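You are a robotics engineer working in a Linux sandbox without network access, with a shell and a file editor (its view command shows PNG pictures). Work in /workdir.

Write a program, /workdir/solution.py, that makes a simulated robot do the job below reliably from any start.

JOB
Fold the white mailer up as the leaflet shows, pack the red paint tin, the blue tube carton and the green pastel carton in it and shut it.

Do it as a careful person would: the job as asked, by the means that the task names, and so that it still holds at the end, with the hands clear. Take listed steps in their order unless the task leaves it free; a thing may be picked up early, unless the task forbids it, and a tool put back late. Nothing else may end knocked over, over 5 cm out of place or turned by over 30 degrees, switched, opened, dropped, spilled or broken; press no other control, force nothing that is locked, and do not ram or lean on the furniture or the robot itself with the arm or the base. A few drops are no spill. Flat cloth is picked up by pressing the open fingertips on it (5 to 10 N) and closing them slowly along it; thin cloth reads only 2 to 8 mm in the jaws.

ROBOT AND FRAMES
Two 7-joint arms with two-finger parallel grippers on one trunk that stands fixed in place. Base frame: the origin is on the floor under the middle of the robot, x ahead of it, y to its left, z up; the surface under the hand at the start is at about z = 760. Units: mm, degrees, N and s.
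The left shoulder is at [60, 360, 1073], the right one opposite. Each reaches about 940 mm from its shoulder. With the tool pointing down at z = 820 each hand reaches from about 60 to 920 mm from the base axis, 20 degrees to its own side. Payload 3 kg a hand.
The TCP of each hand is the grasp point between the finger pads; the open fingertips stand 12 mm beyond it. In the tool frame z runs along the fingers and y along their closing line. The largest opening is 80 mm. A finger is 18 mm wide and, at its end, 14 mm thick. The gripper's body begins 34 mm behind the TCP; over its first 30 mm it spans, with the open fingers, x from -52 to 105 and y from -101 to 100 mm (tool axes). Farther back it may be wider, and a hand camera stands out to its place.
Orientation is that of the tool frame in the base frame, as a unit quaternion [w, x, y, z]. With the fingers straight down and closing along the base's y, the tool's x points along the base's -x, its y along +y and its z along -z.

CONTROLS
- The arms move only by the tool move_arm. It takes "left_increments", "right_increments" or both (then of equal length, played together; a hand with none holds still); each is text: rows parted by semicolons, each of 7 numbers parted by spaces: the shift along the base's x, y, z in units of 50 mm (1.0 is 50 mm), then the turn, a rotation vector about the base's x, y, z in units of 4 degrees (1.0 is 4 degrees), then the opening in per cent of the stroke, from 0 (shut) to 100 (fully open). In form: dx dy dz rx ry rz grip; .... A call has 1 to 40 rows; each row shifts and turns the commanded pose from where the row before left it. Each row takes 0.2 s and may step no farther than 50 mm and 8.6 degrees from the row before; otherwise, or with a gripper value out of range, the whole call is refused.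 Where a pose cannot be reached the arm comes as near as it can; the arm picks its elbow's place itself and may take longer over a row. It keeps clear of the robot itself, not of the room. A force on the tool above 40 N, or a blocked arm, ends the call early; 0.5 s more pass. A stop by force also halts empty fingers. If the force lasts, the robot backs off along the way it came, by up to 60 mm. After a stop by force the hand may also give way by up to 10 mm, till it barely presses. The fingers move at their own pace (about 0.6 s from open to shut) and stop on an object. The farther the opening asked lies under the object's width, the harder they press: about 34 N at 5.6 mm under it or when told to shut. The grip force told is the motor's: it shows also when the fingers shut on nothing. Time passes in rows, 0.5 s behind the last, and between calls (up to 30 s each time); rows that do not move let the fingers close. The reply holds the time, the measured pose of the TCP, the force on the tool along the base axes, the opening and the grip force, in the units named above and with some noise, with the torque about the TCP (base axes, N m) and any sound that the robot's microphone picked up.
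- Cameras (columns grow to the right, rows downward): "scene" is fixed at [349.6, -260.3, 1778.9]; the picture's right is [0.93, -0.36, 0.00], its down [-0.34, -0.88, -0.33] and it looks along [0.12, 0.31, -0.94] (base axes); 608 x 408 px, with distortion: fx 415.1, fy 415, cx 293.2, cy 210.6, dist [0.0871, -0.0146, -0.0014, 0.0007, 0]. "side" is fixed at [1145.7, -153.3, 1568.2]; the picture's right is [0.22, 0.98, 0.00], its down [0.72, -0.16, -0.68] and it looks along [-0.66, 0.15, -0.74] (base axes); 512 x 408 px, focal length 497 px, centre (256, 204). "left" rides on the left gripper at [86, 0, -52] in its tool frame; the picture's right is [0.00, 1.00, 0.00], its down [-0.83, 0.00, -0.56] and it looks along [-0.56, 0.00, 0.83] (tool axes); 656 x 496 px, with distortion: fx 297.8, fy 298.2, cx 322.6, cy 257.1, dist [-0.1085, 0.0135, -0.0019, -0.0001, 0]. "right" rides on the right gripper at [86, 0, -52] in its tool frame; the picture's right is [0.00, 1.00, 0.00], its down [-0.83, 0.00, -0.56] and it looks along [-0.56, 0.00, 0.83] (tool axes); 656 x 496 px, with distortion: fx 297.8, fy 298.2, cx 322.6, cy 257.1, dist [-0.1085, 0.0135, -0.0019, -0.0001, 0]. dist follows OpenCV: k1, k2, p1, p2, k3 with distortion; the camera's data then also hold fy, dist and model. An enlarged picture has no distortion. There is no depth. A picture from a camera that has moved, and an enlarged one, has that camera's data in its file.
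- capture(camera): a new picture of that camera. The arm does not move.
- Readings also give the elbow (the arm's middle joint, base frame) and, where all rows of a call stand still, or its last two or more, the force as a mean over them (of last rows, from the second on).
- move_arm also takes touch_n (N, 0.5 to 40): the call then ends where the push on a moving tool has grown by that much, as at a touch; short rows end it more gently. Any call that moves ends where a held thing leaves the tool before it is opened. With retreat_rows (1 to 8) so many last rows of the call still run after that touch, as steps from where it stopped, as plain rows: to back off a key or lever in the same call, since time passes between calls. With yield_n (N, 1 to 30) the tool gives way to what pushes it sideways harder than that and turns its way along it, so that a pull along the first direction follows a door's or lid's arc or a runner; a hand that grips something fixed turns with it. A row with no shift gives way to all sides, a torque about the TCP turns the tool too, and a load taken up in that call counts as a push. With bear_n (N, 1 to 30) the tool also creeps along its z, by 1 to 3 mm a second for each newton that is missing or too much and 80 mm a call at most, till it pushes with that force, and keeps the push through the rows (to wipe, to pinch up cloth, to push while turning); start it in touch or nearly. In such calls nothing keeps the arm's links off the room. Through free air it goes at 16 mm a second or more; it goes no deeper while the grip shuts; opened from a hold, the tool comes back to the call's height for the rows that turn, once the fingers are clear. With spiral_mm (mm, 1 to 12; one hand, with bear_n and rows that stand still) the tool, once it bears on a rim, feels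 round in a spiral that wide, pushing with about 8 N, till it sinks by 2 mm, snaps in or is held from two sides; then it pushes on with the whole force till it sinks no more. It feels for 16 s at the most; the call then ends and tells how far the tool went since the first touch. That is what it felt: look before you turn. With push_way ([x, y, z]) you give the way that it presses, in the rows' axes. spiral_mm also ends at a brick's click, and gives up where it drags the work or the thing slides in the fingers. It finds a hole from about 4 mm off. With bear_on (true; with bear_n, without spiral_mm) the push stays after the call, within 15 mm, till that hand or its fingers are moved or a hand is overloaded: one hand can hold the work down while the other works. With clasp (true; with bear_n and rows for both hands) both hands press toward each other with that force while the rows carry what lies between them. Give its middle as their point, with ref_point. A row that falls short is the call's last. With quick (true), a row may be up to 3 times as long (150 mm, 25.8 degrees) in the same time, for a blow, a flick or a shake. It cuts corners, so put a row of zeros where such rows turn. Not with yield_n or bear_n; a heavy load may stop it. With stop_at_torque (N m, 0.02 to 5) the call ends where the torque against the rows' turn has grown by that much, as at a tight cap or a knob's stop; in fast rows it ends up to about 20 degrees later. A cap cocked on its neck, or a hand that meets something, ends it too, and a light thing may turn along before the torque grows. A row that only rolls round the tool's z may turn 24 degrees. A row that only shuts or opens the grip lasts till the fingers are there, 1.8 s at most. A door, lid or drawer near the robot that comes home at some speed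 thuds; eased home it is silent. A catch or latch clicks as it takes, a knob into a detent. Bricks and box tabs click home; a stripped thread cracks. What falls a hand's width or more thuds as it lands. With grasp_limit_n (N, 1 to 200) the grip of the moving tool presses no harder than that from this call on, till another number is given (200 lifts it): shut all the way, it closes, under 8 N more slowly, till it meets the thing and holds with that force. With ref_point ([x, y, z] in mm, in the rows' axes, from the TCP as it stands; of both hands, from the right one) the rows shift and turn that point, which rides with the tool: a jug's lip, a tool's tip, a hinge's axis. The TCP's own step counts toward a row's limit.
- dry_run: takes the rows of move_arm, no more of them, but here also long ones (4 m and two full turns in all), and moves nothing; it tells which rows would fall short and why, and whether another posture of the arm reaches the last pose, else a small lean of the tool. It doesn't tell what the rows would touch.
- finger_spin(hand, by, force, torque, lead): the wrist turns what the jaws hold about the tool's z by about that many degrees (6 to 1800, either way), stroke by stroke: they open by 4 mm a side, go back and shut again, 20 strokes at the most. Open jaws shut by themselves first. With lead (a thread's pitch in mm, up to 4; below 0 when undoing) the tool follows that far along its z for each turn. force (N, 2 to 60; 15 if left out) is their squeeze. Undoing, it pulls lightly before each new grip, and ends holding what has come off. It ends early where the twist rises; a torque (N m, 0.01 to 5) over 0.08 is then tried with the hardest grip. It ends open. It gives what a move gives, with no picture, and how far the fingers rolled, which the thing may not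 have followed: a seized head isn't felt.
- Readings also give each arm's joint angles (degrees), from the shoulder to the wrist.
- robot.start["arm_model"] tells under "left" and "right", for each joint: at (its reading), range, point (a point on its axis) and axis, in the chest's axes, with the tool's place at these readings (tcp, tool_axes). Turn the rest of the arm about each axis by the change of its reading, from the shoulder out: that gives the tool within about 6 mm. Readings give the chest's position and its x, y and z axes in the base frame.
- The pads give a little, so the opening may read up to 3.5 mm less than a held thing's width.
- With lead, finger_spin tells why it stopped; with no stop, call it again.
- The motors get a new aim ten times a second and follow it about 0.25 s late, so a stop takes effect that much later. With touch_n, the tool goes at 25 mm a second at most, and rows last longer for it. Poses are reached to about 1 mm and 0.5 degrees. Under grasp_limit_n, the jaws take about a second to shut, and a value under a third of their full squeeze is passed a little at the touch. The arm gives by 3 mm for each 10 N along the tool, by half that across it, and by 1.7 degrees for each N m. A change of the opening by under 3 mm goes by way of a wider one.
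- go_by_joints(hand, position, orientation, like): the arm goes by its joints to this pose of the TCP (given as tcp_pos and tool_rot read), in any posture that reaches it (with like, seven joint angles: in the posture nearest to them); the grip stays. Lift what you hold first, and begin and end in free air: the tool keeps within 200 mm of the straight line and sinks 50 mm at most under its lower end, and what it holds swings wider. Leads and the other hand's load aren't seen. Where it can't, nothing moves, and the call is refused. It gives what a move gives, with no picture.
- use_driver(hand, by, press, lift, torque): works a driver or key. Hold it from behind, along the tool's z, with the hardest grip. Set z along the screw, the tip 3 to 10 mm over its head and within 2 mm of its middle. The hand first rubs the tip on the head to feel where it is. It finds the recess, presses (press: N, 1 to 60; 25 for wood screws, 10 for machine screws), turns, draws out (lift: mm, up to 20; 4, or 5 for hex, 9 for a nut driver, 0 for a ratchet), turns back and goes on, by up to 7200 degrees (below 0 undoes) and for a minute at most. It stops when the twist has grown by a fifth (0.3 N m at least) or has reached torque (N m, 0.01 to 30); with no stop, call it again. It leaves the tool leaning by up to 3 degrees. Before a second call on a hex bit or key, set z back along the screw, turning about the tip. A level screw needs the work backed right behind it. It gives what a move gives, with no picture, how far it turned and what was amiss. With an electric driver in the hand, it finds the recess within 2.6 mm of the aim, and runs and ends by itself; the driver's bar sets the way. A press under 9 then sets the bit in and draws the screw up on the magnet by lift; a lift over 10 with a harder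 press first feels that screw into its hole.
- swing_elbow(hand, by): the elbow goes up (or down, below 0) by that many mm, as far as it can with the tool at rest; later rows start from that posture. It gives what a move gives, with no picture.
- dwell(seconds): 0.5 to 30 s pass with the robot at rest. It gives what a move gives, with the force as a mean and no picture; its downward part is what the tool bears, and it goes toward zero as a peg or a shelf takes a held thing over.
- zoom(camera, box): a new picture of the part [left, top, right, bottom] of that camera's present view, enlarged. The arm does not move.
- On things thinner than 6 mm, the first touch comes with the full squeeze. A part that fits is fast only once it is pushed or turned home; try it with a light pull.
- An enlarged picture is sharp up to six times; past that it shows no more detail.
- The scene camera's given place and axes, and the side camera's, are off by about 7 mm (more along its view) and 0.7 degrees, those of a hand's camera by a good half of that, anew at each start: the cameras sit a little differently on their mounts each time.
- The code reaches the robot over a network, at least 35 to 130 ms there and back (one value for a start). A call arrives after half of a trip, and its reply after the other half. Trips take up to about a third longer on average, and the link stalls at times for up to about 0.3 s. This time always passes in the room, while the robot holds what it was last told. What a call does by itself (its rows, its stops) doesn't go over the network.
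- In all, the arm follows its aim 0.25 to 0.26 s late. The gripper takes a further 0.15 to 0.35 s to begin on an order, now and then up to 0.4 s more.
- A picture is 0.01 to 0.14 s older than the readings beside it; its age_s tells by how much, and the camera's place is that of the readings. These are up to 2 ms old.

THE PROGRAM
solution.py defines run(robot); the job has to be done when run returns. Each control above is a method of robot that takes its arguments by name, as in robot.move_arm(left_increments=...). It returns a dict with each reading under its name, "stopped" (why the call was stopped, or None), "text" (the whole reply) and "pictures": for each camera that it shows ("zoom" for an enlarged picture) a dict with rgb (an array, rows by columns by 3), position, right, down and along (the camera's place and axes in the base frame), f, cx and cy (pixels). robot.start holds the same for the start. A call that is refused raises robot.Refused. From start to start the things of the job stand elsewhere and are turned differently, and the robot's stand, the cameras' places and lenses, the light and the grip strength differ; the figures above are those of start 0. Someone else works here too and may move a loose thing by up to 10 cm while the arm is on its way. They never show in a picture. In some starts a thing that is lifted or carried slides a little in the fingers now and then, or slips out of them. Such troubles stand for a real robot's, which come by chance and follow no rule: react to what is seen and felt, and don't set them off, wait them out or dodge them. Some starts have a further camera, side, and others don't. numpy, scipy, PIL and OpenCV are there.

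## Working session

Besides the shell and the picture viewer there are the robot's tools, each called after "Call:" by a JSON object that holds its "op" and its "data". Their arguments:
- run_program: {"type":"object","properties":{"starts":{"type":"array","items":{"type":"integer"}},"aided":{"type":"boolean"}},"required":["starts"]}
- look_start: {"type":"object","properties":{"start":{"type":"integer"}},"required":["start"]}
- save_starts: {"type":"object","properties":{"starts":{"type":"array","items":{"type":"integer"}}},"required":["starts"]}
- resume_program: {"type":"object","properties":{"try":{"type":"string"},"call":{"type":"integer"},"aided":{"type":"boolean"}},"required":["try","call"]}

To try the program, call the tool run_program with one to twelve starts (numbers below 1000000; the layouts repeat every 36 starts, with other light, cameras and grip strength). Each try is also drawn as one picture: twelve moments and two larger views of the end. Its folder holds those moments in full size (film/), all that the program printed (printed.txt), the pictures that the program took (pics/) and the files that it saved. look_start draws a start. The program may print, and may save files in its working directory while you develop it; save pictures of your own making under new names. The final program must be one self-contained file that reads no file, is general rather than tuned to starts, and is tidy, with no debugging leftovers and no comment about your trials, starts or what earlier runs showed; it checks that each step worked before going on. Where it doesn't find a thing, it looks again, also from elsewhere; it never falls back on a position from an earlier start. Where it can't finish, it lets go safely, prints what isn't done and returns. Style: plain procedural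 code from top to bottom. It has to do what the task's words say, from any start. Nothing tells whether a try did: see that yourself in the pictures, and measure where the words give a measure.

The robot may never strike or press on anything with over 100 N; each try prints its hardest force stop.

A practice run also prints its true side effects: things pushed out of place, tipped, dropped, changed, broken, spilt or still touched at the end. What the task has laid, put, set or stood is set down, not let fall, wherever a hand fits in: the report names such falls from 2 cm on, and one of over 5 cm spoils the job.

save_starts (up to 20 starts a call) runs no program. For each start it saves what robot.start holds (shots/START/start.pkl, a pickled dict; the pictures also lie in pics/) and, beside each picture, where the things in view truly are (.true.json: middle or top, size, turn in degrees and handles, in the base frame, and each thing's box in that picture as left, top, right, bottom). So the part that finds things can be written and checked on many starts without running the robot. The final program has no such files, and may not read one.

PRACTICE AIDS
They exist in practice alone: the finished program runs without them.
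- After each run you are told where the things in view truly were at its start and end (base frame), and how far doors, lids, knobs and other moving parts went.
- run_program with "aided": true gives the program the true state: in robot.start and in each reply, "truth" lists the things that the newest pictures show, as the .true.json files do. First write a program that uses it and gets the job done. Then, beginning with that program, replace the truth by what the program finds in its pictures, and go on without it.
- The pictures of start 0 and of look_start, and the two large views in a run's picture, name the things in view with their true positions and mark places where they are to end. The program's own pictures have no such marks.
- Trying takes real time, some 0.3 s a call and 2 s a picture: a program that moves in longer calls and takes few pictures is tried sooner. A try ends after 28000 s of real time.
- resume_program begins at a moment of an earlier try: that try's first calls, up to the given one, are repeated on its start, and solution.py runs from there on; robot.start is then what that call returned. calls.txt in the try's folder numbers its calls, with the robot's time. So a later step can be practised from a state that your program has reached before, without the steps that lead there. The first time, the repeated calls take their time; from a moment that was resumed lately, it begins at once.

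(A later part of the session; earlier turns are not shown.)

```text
truly, parts that move: white mailer left inner wall turns from 90 (shut) to 0 (open) degrees: 0 at the start, 0 to 1 on the way, 0.3 at the end; white mailer front wall turns from 90 (shut) to 0 (open) degrees: 0 at the start, 0 to 135.7 on the way, 57.1 at the end; white mailer left front ear turns from 90 (shut) to 0 (open) degrees: 0.2 at the start, -3 to 162.4 on the way, 93.3 at the end; white mailer left wall top turns from 90 (shut) to 0 (open) degrees: 0 at the start, -0.6 to 0.4 on the way, -0.4 at the end; white mailer left back ear turns from 90 (shut) to 0 (open) degrees: 0 at the start, -18.4 to 165.5 on the way, 95.8 at the end; white mailer left outer wall turns from 90 (shut) to 0 (open) degrees: 0.2 at the start, -1.7 to 1.1 on the way, 0.2 at the end; white mailer right front ear turns from 90 (shut) to 0 (open) degrees: -0 at the start, -3 to 160.8 on the way, 76.3 at the end; white mailer left lid wing turns from 90 (shut) to 0 (open) degrees: -0 at the start, -1.3 to 1 on the way, 0.7 at the end
Trying to fold the front wall: stopped in row 7 (right hand): the force on the tool passed its limit at 40 N (the readings are from after the stop); the commanded pose is now the measured one
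Trying to fold the ears in: the fingers have missed the front wall
Trying to fold the ears in: the fingers have missed the front wall
Trying to roll the side wall in: stopped in row 12 (right hand): the force on the tool passed its limit at 40 N (the readings are from after the stop); the commanded pose is now the measured one
Trying to roll the side wall in: the fingers have missed the front wall
Trying to roll the side wall in: the fingers have missed the front wall
Stopped: could not roll the side wall in. Not done: fold the mailer up, pack it, shut it.

start 26: the program ran to its end; ended at 566 s after 291 calls; force stops 0; side effects: none; picture: runs/036_start26/film.png
truly, at the start (base frame, mm): white mailer middle [609.0, 6.0, 763.0], turned -151.0 degrees; red paint tin middle [578.0, 418.0, 769.0], turned -71.0 degrees; white mailer inside top [611.0, 2.0, 764.0], turned -151.0 degrees; blue tube carton middle [500.0, -422.0, 768.0], turned -129.0 degrees; green pastel carton middle [619.0, -305.0, 768.0], turned 40.0 degrees; white mailer left front ear middle [663.0, 131.0, 763.0], turned to -0.0 degrees (shut 90.0, open 0.0); white mailer right lid wing middle [604.0, -187.0, 763.0], turned to -0.0 degrees (shut 90.0, open 0.0); white mailer front wall middle [568.0, 78.0, 762.0], turned to 0.0 degrees (shut 90.0, open 0.0); white mailer right back ear middle [554.0, -119.0, 762.0], turned to -0.0 degrees (shut 90.0, open 0.0); white mailer left outer wall middle [712.0, 64.0, 764.0], turned to -0.0 degrees (shut 90.0, open 0.0); white mailer right inner wall middle [449.0, -84.0, 762.0], turned to 0.0 degrees (shut 90.0, open 0.0); white mailer left wall top middle [740.0, 80.0, 764.0], turned to -0.0 degrees (shut 90.0, open 0.0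); white mailer right wall top middle [477.0, -68.0, 762.0], turned to 0.0 degrees (shut 90.0, open 0.0); white mailer left inner wall middle [768.0, 96.0, 764.0], turned to -0.0 degrees (shut 90.0, open 0.0); white mailer right front ear middle [474.0, 24.0, 762.0], turned to 0.1 degrees (shut 90.0, open 0.0); white mailer right outer wall middle [506.0, -52.0, 762.0], turned to 0.2 degrees (shut 90.0, open 0.0)
truly, at the end (base frame, mm): white mailer middle [598.0, 79.0, 761.0], turned -92.0 degrees; red paint tin middle [581.0, 479.0, 769.0], turned 1.0 degrees; white mailer inside top [602.0, 79.0, 763.0], turned -92.0 degrees; blue tube carton middle [500.0, -422.0, 768.0], turned -129.0 degrees; green pastel carton middle [613.0, -402.0, 768.0], turned 0.0 degrees; white mailer right lid wing middle [656.0, -21.0, 873.0], turned to -0.2 degrees (shut 90.0, open 0.0); white mailer left lid wing middle [661.0, 176.0, 873.0], turned to 0.6 degrees (shut 90.0, open 0.0); white mailer right wall top middle [596.0, -6.0, 821.0], turned to 88.3 degrees (shut 90.0, open 0.0); white mailer left wall top middle [600.0, 164.0, 821.0], turned to 86.9 degrees (shut 90.0, open 0.0); white mailer right front ear middle [565.0, -5.0, 790.0], turned to 89.5 degrees (shut 90.0, open 0.0); white mailer left front ear middle [570.0, 165.0, 790.0], turned to 89.5 degrees (shut 90.0, open 0.0); white mailer right outer wall middle [595.0, -9.0, 791.0], turned to 89.5 degrees (shut 90.0, open 0.0); white mailer left outer wall middle [600.0, 168.0, 791.0], turned to 89.5 degrees (shut 90.0, open 0.0); white mailer right inner wall middle [596.0, -2.0, 792.0], turned to 91.0 degrees (shut 90.0, open 0.0); white mailer left inner wall middle [600.0, 160.0, 792.0], turned to 92.4 degrees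 (shut 90.0, open 0.0); white mailer right back ear middle [628.0, -7.0, 791.0], turned to 89.4 degrees (shut 90.0, open 0.0)
truly, parts that move: white mailer left front ear turns from 90 (shut) to 0 (open) degrees: -0 at the start, -5.9 to 159.7 on the way, 89.5 at the end; white mailer right lid wing turns from 90 (shut) to 0 (open) degrees: -0 at the start, -1 to 0.6 on the way, -0.2 at the end; white mailer front wall turns from 90 (shut) to 0 (open) degrees: 0 at the start, 0 to 137.7 on the way, 89.2 at the end; white mailer right back ear turns from 90 (shut) to 0 (open) degrees: -0 at the start, -21 to 154.3 on the way, 89.4 at the end; white mailer left outer wall turns from 90 (shut) to 0 (open) degrees: -0 at the start, -2.2 to 90.5 on the way, 89.5 at the end; white mailer right inner wall turns from 90 (shut) to 0 (open) degrees: 0 at the start, 0 to 108.7 on the way, 91 at the end; white mailer left wall top turns from 90 (shut) to 0 (open) degrees: -0 at the start, -0.6 to 90.4 on the way, 86.9 at the end; white mailer right wall top turns from 90 (shut) to 0 (open) degrees: 0 at the start, -0.1 to 95.9 on the way, 88.3 at the end
Stopped: it found no way there; nothing moved. Not done: fold the mailer up, pack it, shut it.

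start 35: the program ran to its end; ended at 934 s after 493 calls; force stops 0; side effects: none; picture: runs/036_start35/film.png
truly, at the start (base frame, mm): white mailer middle [500.0, -18.0, 762.0], turned -144.0 degrees; red paint tin middle [479.0, 255.0, 769.0], turned -143.0 degrees; white mailer inside top [503.0, -21.0, 764.0], turned -144.0 degrees; blue tube carton middle [429.0, -276.0, 768.0], turned -86.0 degrees; green pastel carton middle [559.0, -330.0, 768.0], turned -68.0 degrees; white mailer left inner wall middle [649.0, 89.0, 763.0], turned to -0.0 degrees (shut 90.0, open 0.0); white mailer left front ear middle [541.0, 112.0, 763.0], turned to -0.0 degrees (shut 90.0, open 0.0); white mailer left wall top middle [623.0, 70.0, 763.0], turned to -0.0 degrees (shut 90.0, open 0.0); white mailer left outer wall middle [596.0, 51.0, 763.0], turned to -0.0 degrees (shut 90.0, open 0.0); white mailer right lid wing middle [518.0, -210.0, 763.0], turned to -0.0 degrees (shut 90.0, open 0.0); white mailer right back ear middle [460.0, -148.0, 762.0], turned to -0.0 degrees (shut 90.0, open 0.0); white mailer left back ear middle [637.0, -21.0, 763.0], turned to 0.0 degrees (shut 90.0, open 0.0); white mailer right inner wall middle [352.0, -125.0, 761.0], turned to -0.0 degrees (shut 90.0, open 0.0); white mailer right wall top middle [378.0, -106.0, 762.0], turned to -0.0 degrees (shut 90.0, open 0.0); white mailer front wall middle [452.0, 50.0, 762.0], turned to 0.0 degrees (shut 90.0, open 0.0); white mailer right outer wall middle [405.0, -87.0, 762.0], turned to 0.0 degrees (shut 90.0, open 0.0)
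truly, at the end (base frame, mm): white mailer middle [590.0, 91.0, 761.0], turned -90.0 degrees; red paint tin middle [603.0, 90.0, 772.0], turned 91.0 degrees; white mailer inside top [594.0, 91.0, 763.0], turned -90.0 degrees; blue tube carton middle [599.0, 90.0, 789.0], turned -90.0 degrees; green pastel carton middle [601.0, 90.0, 806.0], turned 90.0 degrees; white mailer left wall top middle [590.0, 176.0, 821.0], turned to 88.3 degrees (shut 90.0, open 0.0); white mailer right wall top middle [590.0, 6.0, 821.0], turned to 87.5 degrees (shut 90.0, open 0.0); white mailer left front ear middle [559.0, 176.0, 790.0], turned to 89.7 degrees (shut 90.0, open 0.0); white mailer left outer wall middle [590.0, 179.0, 791.0], turned to 89.5 degrees (shut 90.0, open 0.0); white mailer left inner wall middle [590.0, 172.0, 792.0], turned to 91.0 degrees (shut 90.0, open 0.0); white mailer left lid wing middle [590.0, 166.0, 797.0], turned to 94.4 degrees (shut 90.0, open 0.0); white mailer left back ear middle [619.0, 176.0, 789.0], turned to 89.5 degrees (shut 90.0, open 0.0); white mailer right front ear middle [559.0, 6.0, 790.0], turned to 89.5 degrees (shut 90.0, open 0.0); white mailer right outer wall middle [590.0, 2.0, 791.0], turned to 89.5 degrees (shut 90.0, open 0.0); white mailer right inner wall middle [590.0, 9.0, 792.0], turned to 91.8 degrees (shut 90.0, open 0.0); white mailer right lid wing middle [590.0, 15.0, 797.0], turned to 94.5 degrees (shut 90.0, open 0.0)
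truly, parts that move: white mailer left inner wall turns from 90 (shut) to 0 (open) degrees: -0 at the start, -0 to 109.9 on the way, 91 at the end; white mailer left front ear turns from 90 (shut) to 0 (open) degrees: -0 at the start, -7.4 to 161.2 on the way, 89.7 at the end; white mailer left wall top turns from 90 (shut) to 0 (open) degrees: -0 at the start, -0.6 to 99 on the way, 88.3 at the end; white mailer left outer wall turns from 90 (shut) to 0 (open) degrees: -0 at the start, -4 to 90.5 on the way, 89.5 at the end; white mailer right lid wing turns from 90 (shut) to 0 (open) degrees: -0 at the start, -0.1 to 158.9 on the way, 94.5 at the end; white mailer right back ear turns from 90 (shut) to 0 (open) degrees: -0 at the start, -27.8 to 162.4 on the way, 89.5 at the end; white mailer left back ear turns from 90 (shut) to 0 (open) degrees: 0 at the start, -27.8 to 158.9 on the way, 89.5 at the end; white mailer right inner wall turns from 90 (shut) to 0 (open) degrees: -0 at the start, -0 to 109.8 on the way, 91.8 at the end
The mailer is folded, packed and shut.
```

```bash
cd /workdir; ls; wc p0.py p1.py p2.py p3.py
```

```text
a1.py
a2.py
a3.py
a4.py
a5.py
a6.py
a7.py
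a8.py
bak
c1.py
c2.py
c3.py
chk.py
dev.py
dv.py
dw.py
fv.py
geo.py
hg.py
k2.py
kin.py
lay.pkl
layouts.pkl
lg
lib.py
log.txt
lq
mk.sh
mont.py
old
old_st1.py.txt
p0.py
p1.py
p2.py
p3.py
p3_035.py
pics
rect.py
rep
rr.py
runs
s1.py
shots
solution.py
start0
t1.py
t2.py
t3.py
t4.py
t5.py
t6.py
tbl.py
tl.py
tl2.py
v
v1.py
vt.py
vw.py
wr
  190  1209  8515 p0.py
  338  2411 17671 p1.py
  112   687  5048 p2.py
  385  3078 19535 p3.py
 1025  7385 50769 total
```

```bash
cd /workdir; cat p0.py p1.py
```

```text
"""Fold the white mailer as its leaflet shows, pack the tin and the two cartons in it and shut it.

A hand is named by s: 1 is the right one, -1 the left one. The mailer's frame has its origin under the middle of its
floor, x along its long side, y toward the lid and z up. For the left hand x is mirrored, so that one routine serves
both sides. Lengths are in mm, angles in degrees, forces in N.
"""
import re
from itertools import combinations, permutations, product
from types import SimpleNamespace

import cv2
import numpy as np
from scipy.ndimage import gaussian_filter
from scipy.optimize import least_squares
from scipy.spatial.transform import Rotation as Rot

TABLE = 760
HAND = {1: 'right', -1: 'left'}
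ITEMS = {'red paint tin': (110, 44, 18), 'blue tube carton': (82, 42, 17), 'green pastel carton': (52, 40, 17)}
DOWN = np.diag([-1., 1, -1])                              # the tool pointing down, its camera toward the robot
UPRIGHT = np.array([[0., -1, 0], [-1, 0, 0], [0, 0, -1]])  # the same in the mailer's frame
STAY = (None, None, None)                                 # a waypoint is (position, axes, opening); None keeps it
# Postures of the arms. The wrists work best with the elbows out, but a wall may stand close by on the right.
UP, ASLANT, OUT = [8, 0, 5, 138, 0, 43, -32], [-76, 25, 91, 135, -33, 50, -8], [-75, 40, 92, 133, -48, 59, 2]
LINE = 80                                                 # so the mailer is finished this far to the left
G = SimpleNamespace()                                     # the robot, its last reply and what is known of the scene


class Mishap(Exception):
    """This attempt at a step has gone wrong."""


class Unfinished(Exception):
    """The job cannot be finished."""


# ---------------------------------------------------------------- geometry

def V(*a): return np.array(a, float)
def sin(a): return np.sin(np.radians(a))
def cos(a): return np.cos(np.radians(a))
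def rx(a): return Rot.from_euler('x', a, degrees=True).as_matrix()
def ry(a): return Rot.from_euler('y', a, degrees=True).as_matrix()
def rz(a): return Rot.from_euler('z', a, degrees=True).as_matrix()
def wrap(a, period=360): return (a + period / 2) % period - period / 2
def place(state): return V(state['x'], state['y'], TABLE)
def mailer_axes(): return rz(G.box['yaw'])


def pose(s, p, spin=0, tx=0, ty=0, at=(0, 0, 0), grip=None):
    """The waypoint that puts a point of the fingers at p in the mailer's frame.

    The point lies at `at` from the middle of the fingertips, before the hand leans. With spin 0 the jaws close along
    x and the camera is to the front; with 90 they close along y and the camera is outward. The hand's top leans to
    the front by tx and outward by ty.
    """
    frame, lean = mailer_axes() @ np.diag([s, 1., 1]), rx(tx) @ ry(ty)
    tcp = V(*p) + lean @ (V(0, 0, 12) - at)
    return place(G.box) + frame @ tcp, frame @ lean @ rz(spin) @ UPRIGHT @ np.diag([1., s, 1]), grip


def beside(s, p, pitch=0, at=(0, 0, 0), grip=None):
    """The same for a hand that lies on its side, pointing inward with its camera up."""
    return pose(s, p, -90, pitch, 75, at, grip)


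def finger_point(s, at, spin=0):
    """Where the hand, as commanded, has that point of its fingers, in the mailer's frame."""
    p, R, _ = G.aim[s]
    offset = R @ np.diag([1., s, 1]) @ UPRIGHT.T @ (rz(-spin) @ at - (0, 0, 12))
    return mailer_axes().T @ (p + offset - place(G.box)) * (s, 1, 1)


def way(s, d): return mailer_axes() @ V(s * d[0], d[1], d[2])
def shift(s, d): return G.aim[s][0] + way(s, d), None, None
def opening(mm): return None, None, mm


# ---------------------------------------------------------------- moving the arms

def reading(s, name): return np.array(G.reply[HAND[s] + '_' + name], float)
def width(s): return float(reading(s, 'gripper_width'))
def force(s): return reading(s, 'wrist_force')


def take_aim_from_readings(s, grip):
    """The commanded pose is the measured one, less what the arm gives under its load."""
    R, F = Rot.from_quat(np.roll(reading(s, 'tool_rot'), -1)).as_matrix(), force(s)
    G.aim[s] = reading(s, 'tcp_pos') - .15 * F - .15 * R[:, 2] * (R[:, 2] @ F), R, grip


def interpolate(now, waypoints, step, turn):
    poses = []
    for waypoint in waypoints:
        p, R, grip = goal = [old if new is None else new for old, new in zip(now, waypoint)]
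        spin = Rot.from_matrix(R @ now[1].T).as_rotvec()
        n = max(1, int(np.ceil(max(np.linalg.norm(p - now[0]) / step, np.degrees(np.linalg.norm(spin)) / turn) - 1e-6)))
        poses += [(now[0] + (p - now[0]) * k / n, Rot.from_rotvec(spin * k / n).as_matrix() @ now[1], grip)
                  for k in range(1, n + 1)]
        now = goal
    return poses


def as_rows(now, poses):
    rows = []
    for before, (p, R, grip) in zip([now] + poses, poses):
        spin = np.degrees(Rot.from_matrix(R @ before[1].T).as_rotvec())
        rows.append(' '.join('%.5f' % x for x in [*(p - before[0]) / 50, *spin / 4, grip / .8]))
    return ';'.join(rows)


def both(paths, step=40, turn=8, carrying=False, **options):
    """Take the hands through their waypoints together. Tells whether a touch that was asked for ended the move."""
    poses = {s: interpolate(G.aim[s], path, step, turn) for s, path in paths.items()}
    length = max(map(len, poses.values()))
    poses = {s: path + path[-1:] * (length - len(path)) for s, path in poses.items()}
    G.reply = G.robot.move_arm(**{HAND[s] + '_increments': as_rows(G.aim[s], poses[s][:40]) for s in poses}, **options)
    G.clicks += G.reply.get('heard', '').count('click')
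    stopped, short = G.reply['stopped'] or '', 'out of reach' in G.reply['text']
    row = re.search(r'row (\d+)', stopped)
    done = int(row.group(1)) if row else min(length, 40)
    for s in poses:
        G.aim[s] = poses[s][done - 1]
        astray = np.linalg.norm(force(s)) < 2 < np.linalg.norm(reading(s, 'tcp_pos') - G.aim[s][0])
        if stopped or short or astray or 'bear_n' in options:
            take_aim_from_readings(s, G.aim[s][2])
    if 'left the tool' in stopped:
        if carrying:
            raise Mishap('what the hand held slipped out')
        done -= 1
    elif stopped and 'touch_n' in options:
        return True
    elif stopped:
        raise Mishap(stopped)
    return done < length and both({s: poses[s][done:] for s in poses}, step, turn, carrying, **options)


def move(s, *waypoints, **options):
    return both({s: waypoints}, **options)


def take_posture(s, waypoint, joints):
    quaternion = np.roll(Rot.from_matrix(waypoint[1]).as_quat(), 1)
    G.reply = G.robot.go_by_joints(hand=HAND[s], position=list(waypoint[0]), orientation=list(quaternion), like=joints)
    take_aim_from_readings(s, G.aim[s][2])


def home(*hands, elbows=None):
    """Take the hands to their own sides, and the arms into the posture last asked for."""
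    G.elbows = elbows or G.elbows
    rest = {s: (V(540, G.line - 250 * s, TABLE + 200), rz(45 * s) @ DOWN, None) for s in hands}
    upright = {s: [rest[s]] for s in hands if G.aim[s][1][2, 2] < -.5}
    if upright:
        both(upright)
    for s in hands:
        if np.abs(reading(s, 'joint angles') - G.elbows).max() > 12:
            take_posture(s, rest[s], G.elbows)


def lie_down(s):
    take_posture(s, beside(s, (210, 20, 170)), [-10, 35, 20, 125, 85, 60, 25])


def press(s, newtons):
    """Bear down with this force until the hand next moves."""
    for push in (5, newtons, newtons, newtons):
        move(s, *[STAY] * 4, bear_n=push, push_way=[0, 0, -1], bear_on=True)
        if push == newtons and force(s)[2] > .7 * newtons:
            return
    raise Mishap('the hand finds nothing to bear on')


def back_off():
    """Let go of whatever is held or touched, and take both hands clear."""
    for s in sorted(HAND, key=lambda s: -G.aim[s][0][2]):
        for leg in ('open', 'draw back', 'rise', 'home'):
            p, R, _ = G.aim[s]
            try:
                if leg == 'open':
                    move(s, opening(min(80, width(s) + 16)), STAY, grasp_limit_n=200)
                elif leg == 'draw back' and p[2] < TABLE + 190:
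                    move(s, (p - 70 * R[:, 2], None, None), step=15)
                elif leg == 'rise' and p[2] < TABLE + 260:
                    move(s, (V(p[0], p[1] - 50 * s, TABLE + 260), None, None), step=20)
                elif leg == 'home':
                    home(s)
            except (Mishap, G.robot.Refused) as trouble:
                print('While backing off:', trouble)


# ---------------------------------------------------------------- pictures

def blur(image, sigma): return cv2.GaussianBlur(image, (0, 0), sigma)
def ramp(a, low, high): return np.clip((a - low) / (high - low), 0, 1).astype(np.float32)


def through(matrix, points):
    q = np.c_[points, np.ones(len(points))] @ matrix.T
    return q[:, :2] / q[:, 2:]


def as_view(s, picture, gap):
    """A hand's picture without distortion, in logarithmic colour, with its fingers (that far apart) masked."""
    K = V((picture['f'], 0, picture['cx']), (0, picture.get('fy', picture['f']), picture['cy']), (0, 0, 1))
    wide = K + V((0, 0, 50), (0, 0, 30), (0, 0, 0))
    rows, columns = picture['rgb'].shape[:2]
    u, v = cv2.initUndistortRectifyMap(K, V(*picture.get('dist', [0] * 5)), None, wide, (columns + 100, rows + 60), cv2.CV_32FC1)
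    seen = ((u > 1) & (v > 1) & (u < columns - 2) & (v < rows - 2)).astype(np.uint8)
    lens = V((0, 1, 0), (-.828, 0, -.561), (-.561, 0, .828))
    for side in (1, -1):
        finger = V(*[(x, side * (gap / 2 + y), z) for z, half, back in ((15, 15, 20), (-12, 18, 34), (-32, 24, 64))
                     for x in (-half, half) for y in (-6, back)])
        pixels = through(wide @ np.c_[lens, lens @ V(-86, 0, 52)], finger)
        cv2.fillConvexPoly(seen, cv2.convexHull(pixels.astype(np.int32)), 0)
    colours = np.log(cv2.remap(picture['rgb'].astype(np.float32), u, v, cv2.INTER_LINEAR) + 6)
    return SimpleNamespace(s=s, K=wide, at=V(*picture['position']), seen=seen, colours=colours,
                           axes=V(picture['right'], picture['down'], picture['along']))


def take_view(s):
    return as_view(s, G.robot.capture(camera=HAND[s])['pictures'][HAND[s]], width(s))


def view_from(x, y, apart, spin, height=340):
    """A view by each hand, the two standing that far to either side of (x, y)."""
    both({s: [(V(x, y - s * apart, TABLE + height), rz(s * spin) @ DOWN, 80), STAY, STAY] for s in HAND})
    return [take_view(s) for s in HAND]


def camera(view, mount=None):
    """The matrix that takes a point of the room into the picture."""
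    mount = G.mount[view.s] if mount is None else mount
    R = Rot.from_rotvec(np.radians(mount[:3])).as_matrix() @ view.axes
    return view.K @ np.c_[R, -R @ (view.at + mount[3:] @ view.axes)]


def on_table(P):
    return np.c_[P[:, :2], P[:, 2] * TABLE + P[:, 3]]


def grid(corner, step):
    return V((step, 0, corner[0]), (0, step, corner[1]), (0, 0, 1))


def plan(view, image, corner, size, step):
    """The image laid out on the table (columns along x, rows along y), and where it is valid."""
    H = on_table(camera(view)) @ grid(corner, step)
    def warp(a): return cv2.warpPerspective(a, H, size, flags=cv2.INTER_LINEAR | cv2.WARP_INVERSE_MAP)
    x, y = np.meshgrid(np.arange(size[0]) * step + corner[0], np.arange(size[1]) * step + corner[1])
    near = np.hypot(x - view.at[0], y - view.at[1]) < 1.6 * (view.at[2] - TABLE)
    return warp(image), (warp(view.seen.astype(np.float32)) > .99) & near


def matches(views, levels):
    """For each two views, the pixels at which they show the same spots of the table's pattern."""
    corner, size, step = (250, -650), (400, 870), 1.5
    patterns, masks, pairs = [], [], []
    for view in views:
        grey, valid = plan(view, view.colours[..., 1], corner, size, step)
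        patterns.append(np.clip(128 + 150 * (blur(grey, .8) - blur(grey, 6)), 0, 255).astype(np.uint8))
        masks.append(cv2.erode(valid.astype(np.uint8), np.ones((25, 25)), borderValue=0))
    for i, j in combinations(range(len(views)), 2):
        a = cv2.goodFeaturesToTrack(patterns[i], 150, .08, 12, mask=masks[i] & masks[j], blockSize=9)
        if a is not None:
            b = cv2.calcOpticalFlowPyrLK(patterns[i], patterns[j], a, None, winSize=(21, 21), maxLevel=levels)[0]
            back = cv2.calcOpticalFlowPyrLK(patterns[j], patterns[i], b, None, winSize=(21, 21), maxLevel=levels)[0]
            good = (np.linalg.norm(back - a, axis=2) < .3) & (np.linalg.norm(b - a, axis=2) < 15)
            pairs.append([(views[k], through(on_table(camera(views[k])) @ grid(corner, step), spots[good]))
                          for k, spots in ((i, a), (j, b))])
    return pairs


def calibrate(views):
    """Find how the cameras sit on the hands: all views have to agree on the table's pattern."""
    usual = np.tile((2, 2, 2, 20, 20, 20), 2)
    def misfit(m):
        mounts = {1: m[:6], -1: m[6:]}
        spots = [[through(np.linalg.inv(on_table(camera(view, mounts[view.s]))), pixels) for view, pixels in pair]
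                 for pair in pairs]
        return np.concatenate([(a - b).ravel() for a, b in spots] + [m / usual])
    m = np.zeros(12)
    for levels in (2, 1):
        G.mount = {1: m[:6], -1: m[6:]}
        pairs = matches(views, levels)
        for scale in (2, .4):
            m = least_squares(misfit, m, loss='cauchy', f_scale=scale, x_scale=usual).x
    G.mount = {1: m[:6], -1: m[6:]}
    return (np.abs(misfit(m)) < .6).sum() > 400


def table_edge(views):
    """The x of the table's front edge: the long line where the dark floor gives way to the bright cloth."""
    steps = []
    for view in views:
        grey, valid = plan(view, view.colours[..., 1], (240, -550), (160, 550), 2)
        steps.append(np.where(valid[:, 4:] & valid[:, :-4], np.clip(grey[:, 4:] - grey[:, :-4], -.5, .5), np.nan))
    steps = np.vstack(steps)
    return 244 + 2 * int(np.argmax(blur(np.nansum(steps, 0) / (np.isfinite(steps).sum(0) + 200), 1)))


# ---------------------------------------------------------------- models and their fit to the pictures

# The blank's panels: the panel it hangs on, its crease (axis and place) and its outline on the side of +x.
PANELS = {
    'floor': (None, 'y', 0, [(88, -54), (88, 54)]),
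    'front': ('floor', 'y', -54, [(85, -112.5), (85, -54)]),
    'back': ('floor', 'y', 54, [(85, 54), (85, 113)]),
    'lid': ('back', 'y', 113, [(77.5, 113), (77.5, 217.5)]),
    'flap': ('lid', 'y', 217.5, [(72.8, 217.5), (72.8, 249), (70, 259), (62, 267.5), (51, 270.5)]),
    'front ear': ('front', 'x', 85, [(85, -57.3), (134.3, -57.3), (134.3, -94.5), (109.5, -109), (85, -110.5)]),
    'back ear': ('back', 'x', 85, [(85, 57.3), (134.3, 57.3), (134.3, 94.5), (109.5, 109), (85, 110.5)]),
    'wing': ('lid', 'x', 77, [(77, 210.5), (127, 193), (127, 160), (115, 141), (102, 126), (85, 116.5), (77, 115.5)]),
    'outer': ('floor', 'x', 88.2, [(88.2, -55.3), (147.3, -55.3), (147.3, 55.3), (88.2, 55.3)]),
    'top': ('outer', 'x', 147.3, [(147.3, -51), (154.2, -51), (154.2, 51), (147.3, 51)]),
    'inner': ('top', 'x', 154.2, [(154.2, -48), (210.3, -48), (212, -38), (212, 38), (210.3, 48), (154.2, 48)])}
FOLDS = [key for name, (parent, axis, _, _) in PANELS.items() if parent
         for key in ([(name, 1), (name, -1)] if axis == 'x' else [name])]


def mailer_faces(state):
    """Both faces of each panel, in the mailer's frame, with the folds at the angles that the state gives."""
    faces, frames = [], {}
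    for name, (parent, axis, at, outline) in PANELS.items():
        for s in (1, -1) if axis == 'x' else (0,):
            angle = state.get((name, s) if s else name, 0)
            c, n = cos(angle), sin(angle) * np.sign(at)
            fold = V((c, 0, -n * s), (0, 1, 0), (n * s, 0, c)) if s else V((1, 0, 0), (0, c, -n), (0, n, c))
            crease = V(s * at, 0, 1.5) if s else V(0, at, 1.5)
            R, t = frames.get((parent, s)) or frames.get((parent, 0)) or (np.eye(3), V(0, 0, 1))
            R, t = frames[name, s] = R @ fold, t + R @ (crease - fold @ crease)
            corners = cv2.convexHull(np.float32([(k * x, y) for x, y in outline for k in ((s,) if s else (1, -1))]))[:, 0]
            faces += [corners @ R[:, :2].T + 3 * R[:, 2] + t, corners[::-1] @ R[:, :2].T + t]
    return faces


def item_faces(state):
    corners = V(*product((-.5, .5), (-.5, .5), (0, 1))) * ITEMS[state['name']] + (0, 0, state['level'])
    return [corners[list(face)] for face in ((1, 5, 7, 3), (0, 4, 5, 1), (4, 6, 7, 5), (6, 2, 3, 7), (2, 0, 1, 3))]


def faces_in_room(state):
    R = rz(state['yaw'])
    return [face @ R.T + place(state) for face in (item_faces if state['name'] in ITEMS else mailer_faces)(state)]


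def silhouette(P, faces, shape):
    mask, handedness = np.zeros(shape, np.float32), np.linalg.det(P[:, :3])
    for face in faces:
        q = face @ P[:, :3].T + P[:, 3]
        if q[:, 2].min() > .05 * np.abs(q[:, 2]).max():
            pixels = np.clip(16 * q[:, :2] / q[:, 2:], -1e5, 1e5).astype(np.int32)
            if cv2.contourArea(pixels, oriented=True) * handedness < 0:
                cv2.fillConvexPoly(mask, pixels, 1, shift=4)
    return mask


def likeness(view, name):
    """How much each pixel looks like the named thing. The card is less yellow than the table and all on it."""
    r, g, b = cv2.split(blur(view.colours, .7))
    if name in ITEMS:
        excess = {'red': r - g - np.abs(g - b), 'blue': b - np.maximum(r, g) + .03, 'green': g - np.maximum(r, b) + .02}
        return ramp(excess[name.split()[0]], .1, .3)
    yellow = (r + g) / 2 - b
    flat, valid = plan(view, np.dstack([yellow, r - g, g]), (G.edge - 20, -500), (140, 330), 3)
    blank = valid & (blur(np.abs(flat - blur(flat, 2)).max(2), 2) < .02) & (flat[..., 2] > np.percentile(flat[valid, 2], 40))
    if blank.sum() > 100:
        G.white[view.s] = np.median(flat[blank], 0)[:2]
    return ramp(np.abs(yellow - G.white[view.s][0]), .09, .03) * ramp(np.abs(r - g - G.white[view.s][1]), .2, .1)


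def learnt_likeness(view, state):
    """The same for the mailer, from the colours that this view has within and around its expected outline."""
    r, g, b = cv2.split(blur(view.colours, .7))
    bins = tuple((ramp(a, low, high) * 31).astype(int) for a, low, high in (((r + g) / 2 - b, -.2, .6), (r - g, -.4, .5), (g, 2, 5.6)))
    mask, shares = silhouette(camera(view), faces_in_room(state), g.shape), []
    for region in (cv2.erode(mask, np.ones((9, 9))), cv2.dilate(mask, np.ones((61, 61))) - cv2.dilate(mask, np.ones((9, 9)))):
        counts = np.zeros((32, 32, 32))
        np.add.at(counts, bins, region * view.seen)
        shares.append(gaussian_filter(counts, .8)[bins] / (counts.sum() + 1))
    return (shares[0] / (shares[0] + shares[1] + 2e-5)).astype(np.float32)


def contrast(image, seen, sigma):
    seen = seen.astype(np.float32)
    return (image - blur(image * seen, sigma) / (blur(seen, sigma) + 1e-3)) * seen


def search(views, maps, state, yaws, reach, step=4):
    """The thing's best place within reach (along x and y) of where the state has it, and its best turn."""
    middle, m = place(state)[:2], (V(*reach) / step).astype(int)
    n = int((1.2 * max(np.linalg.norm(face - place(state), axis=1).max() for face in faces_in_room(state)) + 20) / step)
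    flats = [contrast(*plan(view, image, middle - (m + n) * step, tuple(2 * (m + n) + 1), step), 20 / step)
             for view, image in zip(views, maps)]
    cameras = [np.linalg.inv(on_table(camera(view)) @ grid(middle - n * step, step)) @ camera(view) for view in views]
    found = []
    for yaw in yaws:
        faces = faces_in_room({**state, 'yaw': yaw})
        score = sum(cv2.matchTemplate(flat, silhouette(P, faces, (2 * n + 1, 2 * n + 1)), cv2.TM_CCORR)
                    for flat, P in zip(flats, cameras))
        cell = np.unravel_index(score.argmax(), score.shape)[::-1]
        found.append((score.max(), *middle + (cell - m) * step, yaw))
    return {**state, **dict(zip(('x', 'y', 'yaw'), max(found)[1:]))}


def scorer(views, maps, sigma):
    """A function that tells how well the outline for a state lies on the outline in the pictures."""
    pictures = [(camera(view), contrast(image, view.seen, sigma)) for view, image in zip(views, maps)]
    def score(state):
        faces = faces_in_room(state)
        return sum(float(silhouette(P, faces, image.shape).ravel() @ image.ravel()) for P, image in pictures)
    return score


def refine(views, maps, state, steps):
    """Vary the state's values, in steps from the given sizes down, for as long as the fit gets better."""
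    for sigma, scales in ((8, (1, .5)), (2.5, (.25, .12))):
        score = scorer(views, maps, sigma)
        best = score(state)
        for scale in scales:
            for _ in range(8):
                before = best
                for key, sign in product(steps, (1, -1)):
                    trial = {**state, key: state[key] + sign * scale * steps[key]}
                    value = score(trial)
                    if value > best:
                        best, state = value, trial
                if best == before:
                    break
    return state


def agreement(views, maps, state):
    """How much more the pictures look like the thing just inside its outline than just outside (up to 1)."""
    inside, outside = [], []
    for view, image in zip(views, maps):
        mask = silhouette(camera(view), faces_in_room(state), image.shape)
        n = max(1, round(400 / np.linalg.norm(view.at - place(state))))
        for values, spread in ((inside, cv2.erode), (outside, cv2.dilate)):
            values += list(image[(spread(mask, None, iterations=n) != spread(mask, None, iterations=4 * n)) & (view.seen > 0)])
    return np.mean(inside) - np.mean(outside) if min(len(inside), len(outside)) > 100 else 0


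def fit_mailer(views, state, reach, turn, unsure=()):
    """The mailer as the views show it near that state, with the folds that are unsure measured anew; or None."""
    maps = [learnt_likeness(view, state) if reach[0] < 100 else likeness(view, 'mailer') for view in views]
    state = search(views, maps, state, state['yaw'] + np.arange(-turn, turn + 1, 4), reach)
    for _ in range(2):
        maps = [learnt_likeness(view, state) for view in views]
        state = refine(views, maps, state, dict(x=4, y=4, yaw=1.5))
        score = scorer(views, maps, 8)
        for key in unsure:
            angles = range(-72 if key == 'lid' else 0, 115, 6)
            state[key] = max(angles, key=lambda a: score({**state, key: a}) - .1 * abs(a - state[key]))
        walls = () if max(state['outer', s] for s in HAND) > 80 else ('front', 'back')
        loose = [key for key in (*walls, 'lid', 'flap') if state[key]] + list(unsure)
        state = refine(views, maps, state, {'x': 3, 'y': 3, 'yaw': 1.2, **dict.fromkeys(loose, 4)})
    G.quality = agreement(views, maps, state)
    return state if G.quality > .45 else None


def fit_item(views, state, reach):
    """The item as the views show it within reach of that state; or None. Other things may have its colour."""
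    maps = rest = [likeness(view, state['name']) for view in views]
    candidates = []
    while len(candidates) < 5 and all(quality < .8 for quality, _ in candidates):
        found = state
        for within in (reach, (45, 45)):
            found = search(views, rest, found, range(-90, 90, 10), within, 3)
        found = refine(views, maps, found, dict(x=4, y=4, yaw=5))
        candidates.append((agreement(views, maps, found), found))
        rest = [image * (blur(silhouette(camera(view), faces_in_room(found), image.shape), 5) < .01)
                for view, image in zip(views, rest)]
    G.quality, found = max(candidates, key=lambda candidate: candidate[0])
    return found if G.quality > .62 else None


# ---------------------------------------------------------------- looking

def survey():
    """Look the table over: how the cameras sit, where its edge is, and where the blank and the items lie."""
    views = []
    for turned in (0, 25):
        home(1, -1, elbows=UP)
        for x, apart, spin, height in ((440, 340, 0, 340), (500, 150, 0, 340), (520, 260, 90, 340), (480, 300, 165, 340), (520, 250, 45, 200)):
            views += view_from(x + turned, 0, apart, spin - turned * (spin > 0), height)
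        if calibrate(views):
            G.edge = table_edge(views)
            high = [view for view in views if view.at[2] > TABLE + 330]
            flat = dict(dict.fromkeys(FOLDS, 0), name='mailer', x=G.edge + 200, y=0, yaw=0)
            G.box = fit_mailer(high, flat, (220, 350), 180)
            G.items = {name: fit_item(high, anywhere(name), (200, 680)) for name in ITEMS}
            if G.box and all(G.items.values()):
                return home(1, -1)
    raise Unfinished('the mailer and the three things are not all to be seen')


def anywhere(name):
    return dict(name=name, x=G.edge + 190, y=0, yaw=0, level=0)


def look(*unsure):
    """Find the mailer anew, and measure the folds that are unsure."""
    x, y, _ = place(G.box) + mailer_axes() @ V(0, 0 if G.box['back'] else 55, 0)
    views = []
    for stands in (((-20, 150, 90), (-110, 150, 55), (70, 150, 125)), ((-100, 120, 0), (0, 260, 90))):
        for ahead, apart, spin in stands:
            views += view_from(np.clip(x + ahead, 350, 640), max(y, 30), apart, spin)
        for reach, turn in ((40, 8), (150, 60)):
            box = fit_mailer(views, G.box, (reach, reach), turn, unsure)
            if box:
                G.box = box
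                return home(1, -1)
    raise Unfinished('the mailer is not to be seen as it should be')


def look_for(name):
    """Find an item anywhere on the table."""
    views, elbows = [], G.elbows
    home(1, -1, elbows=UP)
    for x, apart, spin in ((G.edge + 120, 340, 0), (G.edge + 120, 150, 0), (520, 260, 90), (500, 340, -50)):
        views += view_from(x, 0, apart, spin)
        item = fit_item(views, anywhere(name), (200, 680))
        if item:
            G.items[name] = item
            return home(1, -1, elbows=elbows)
    raise Unfinished('the %s is not to be seen' % name)
```

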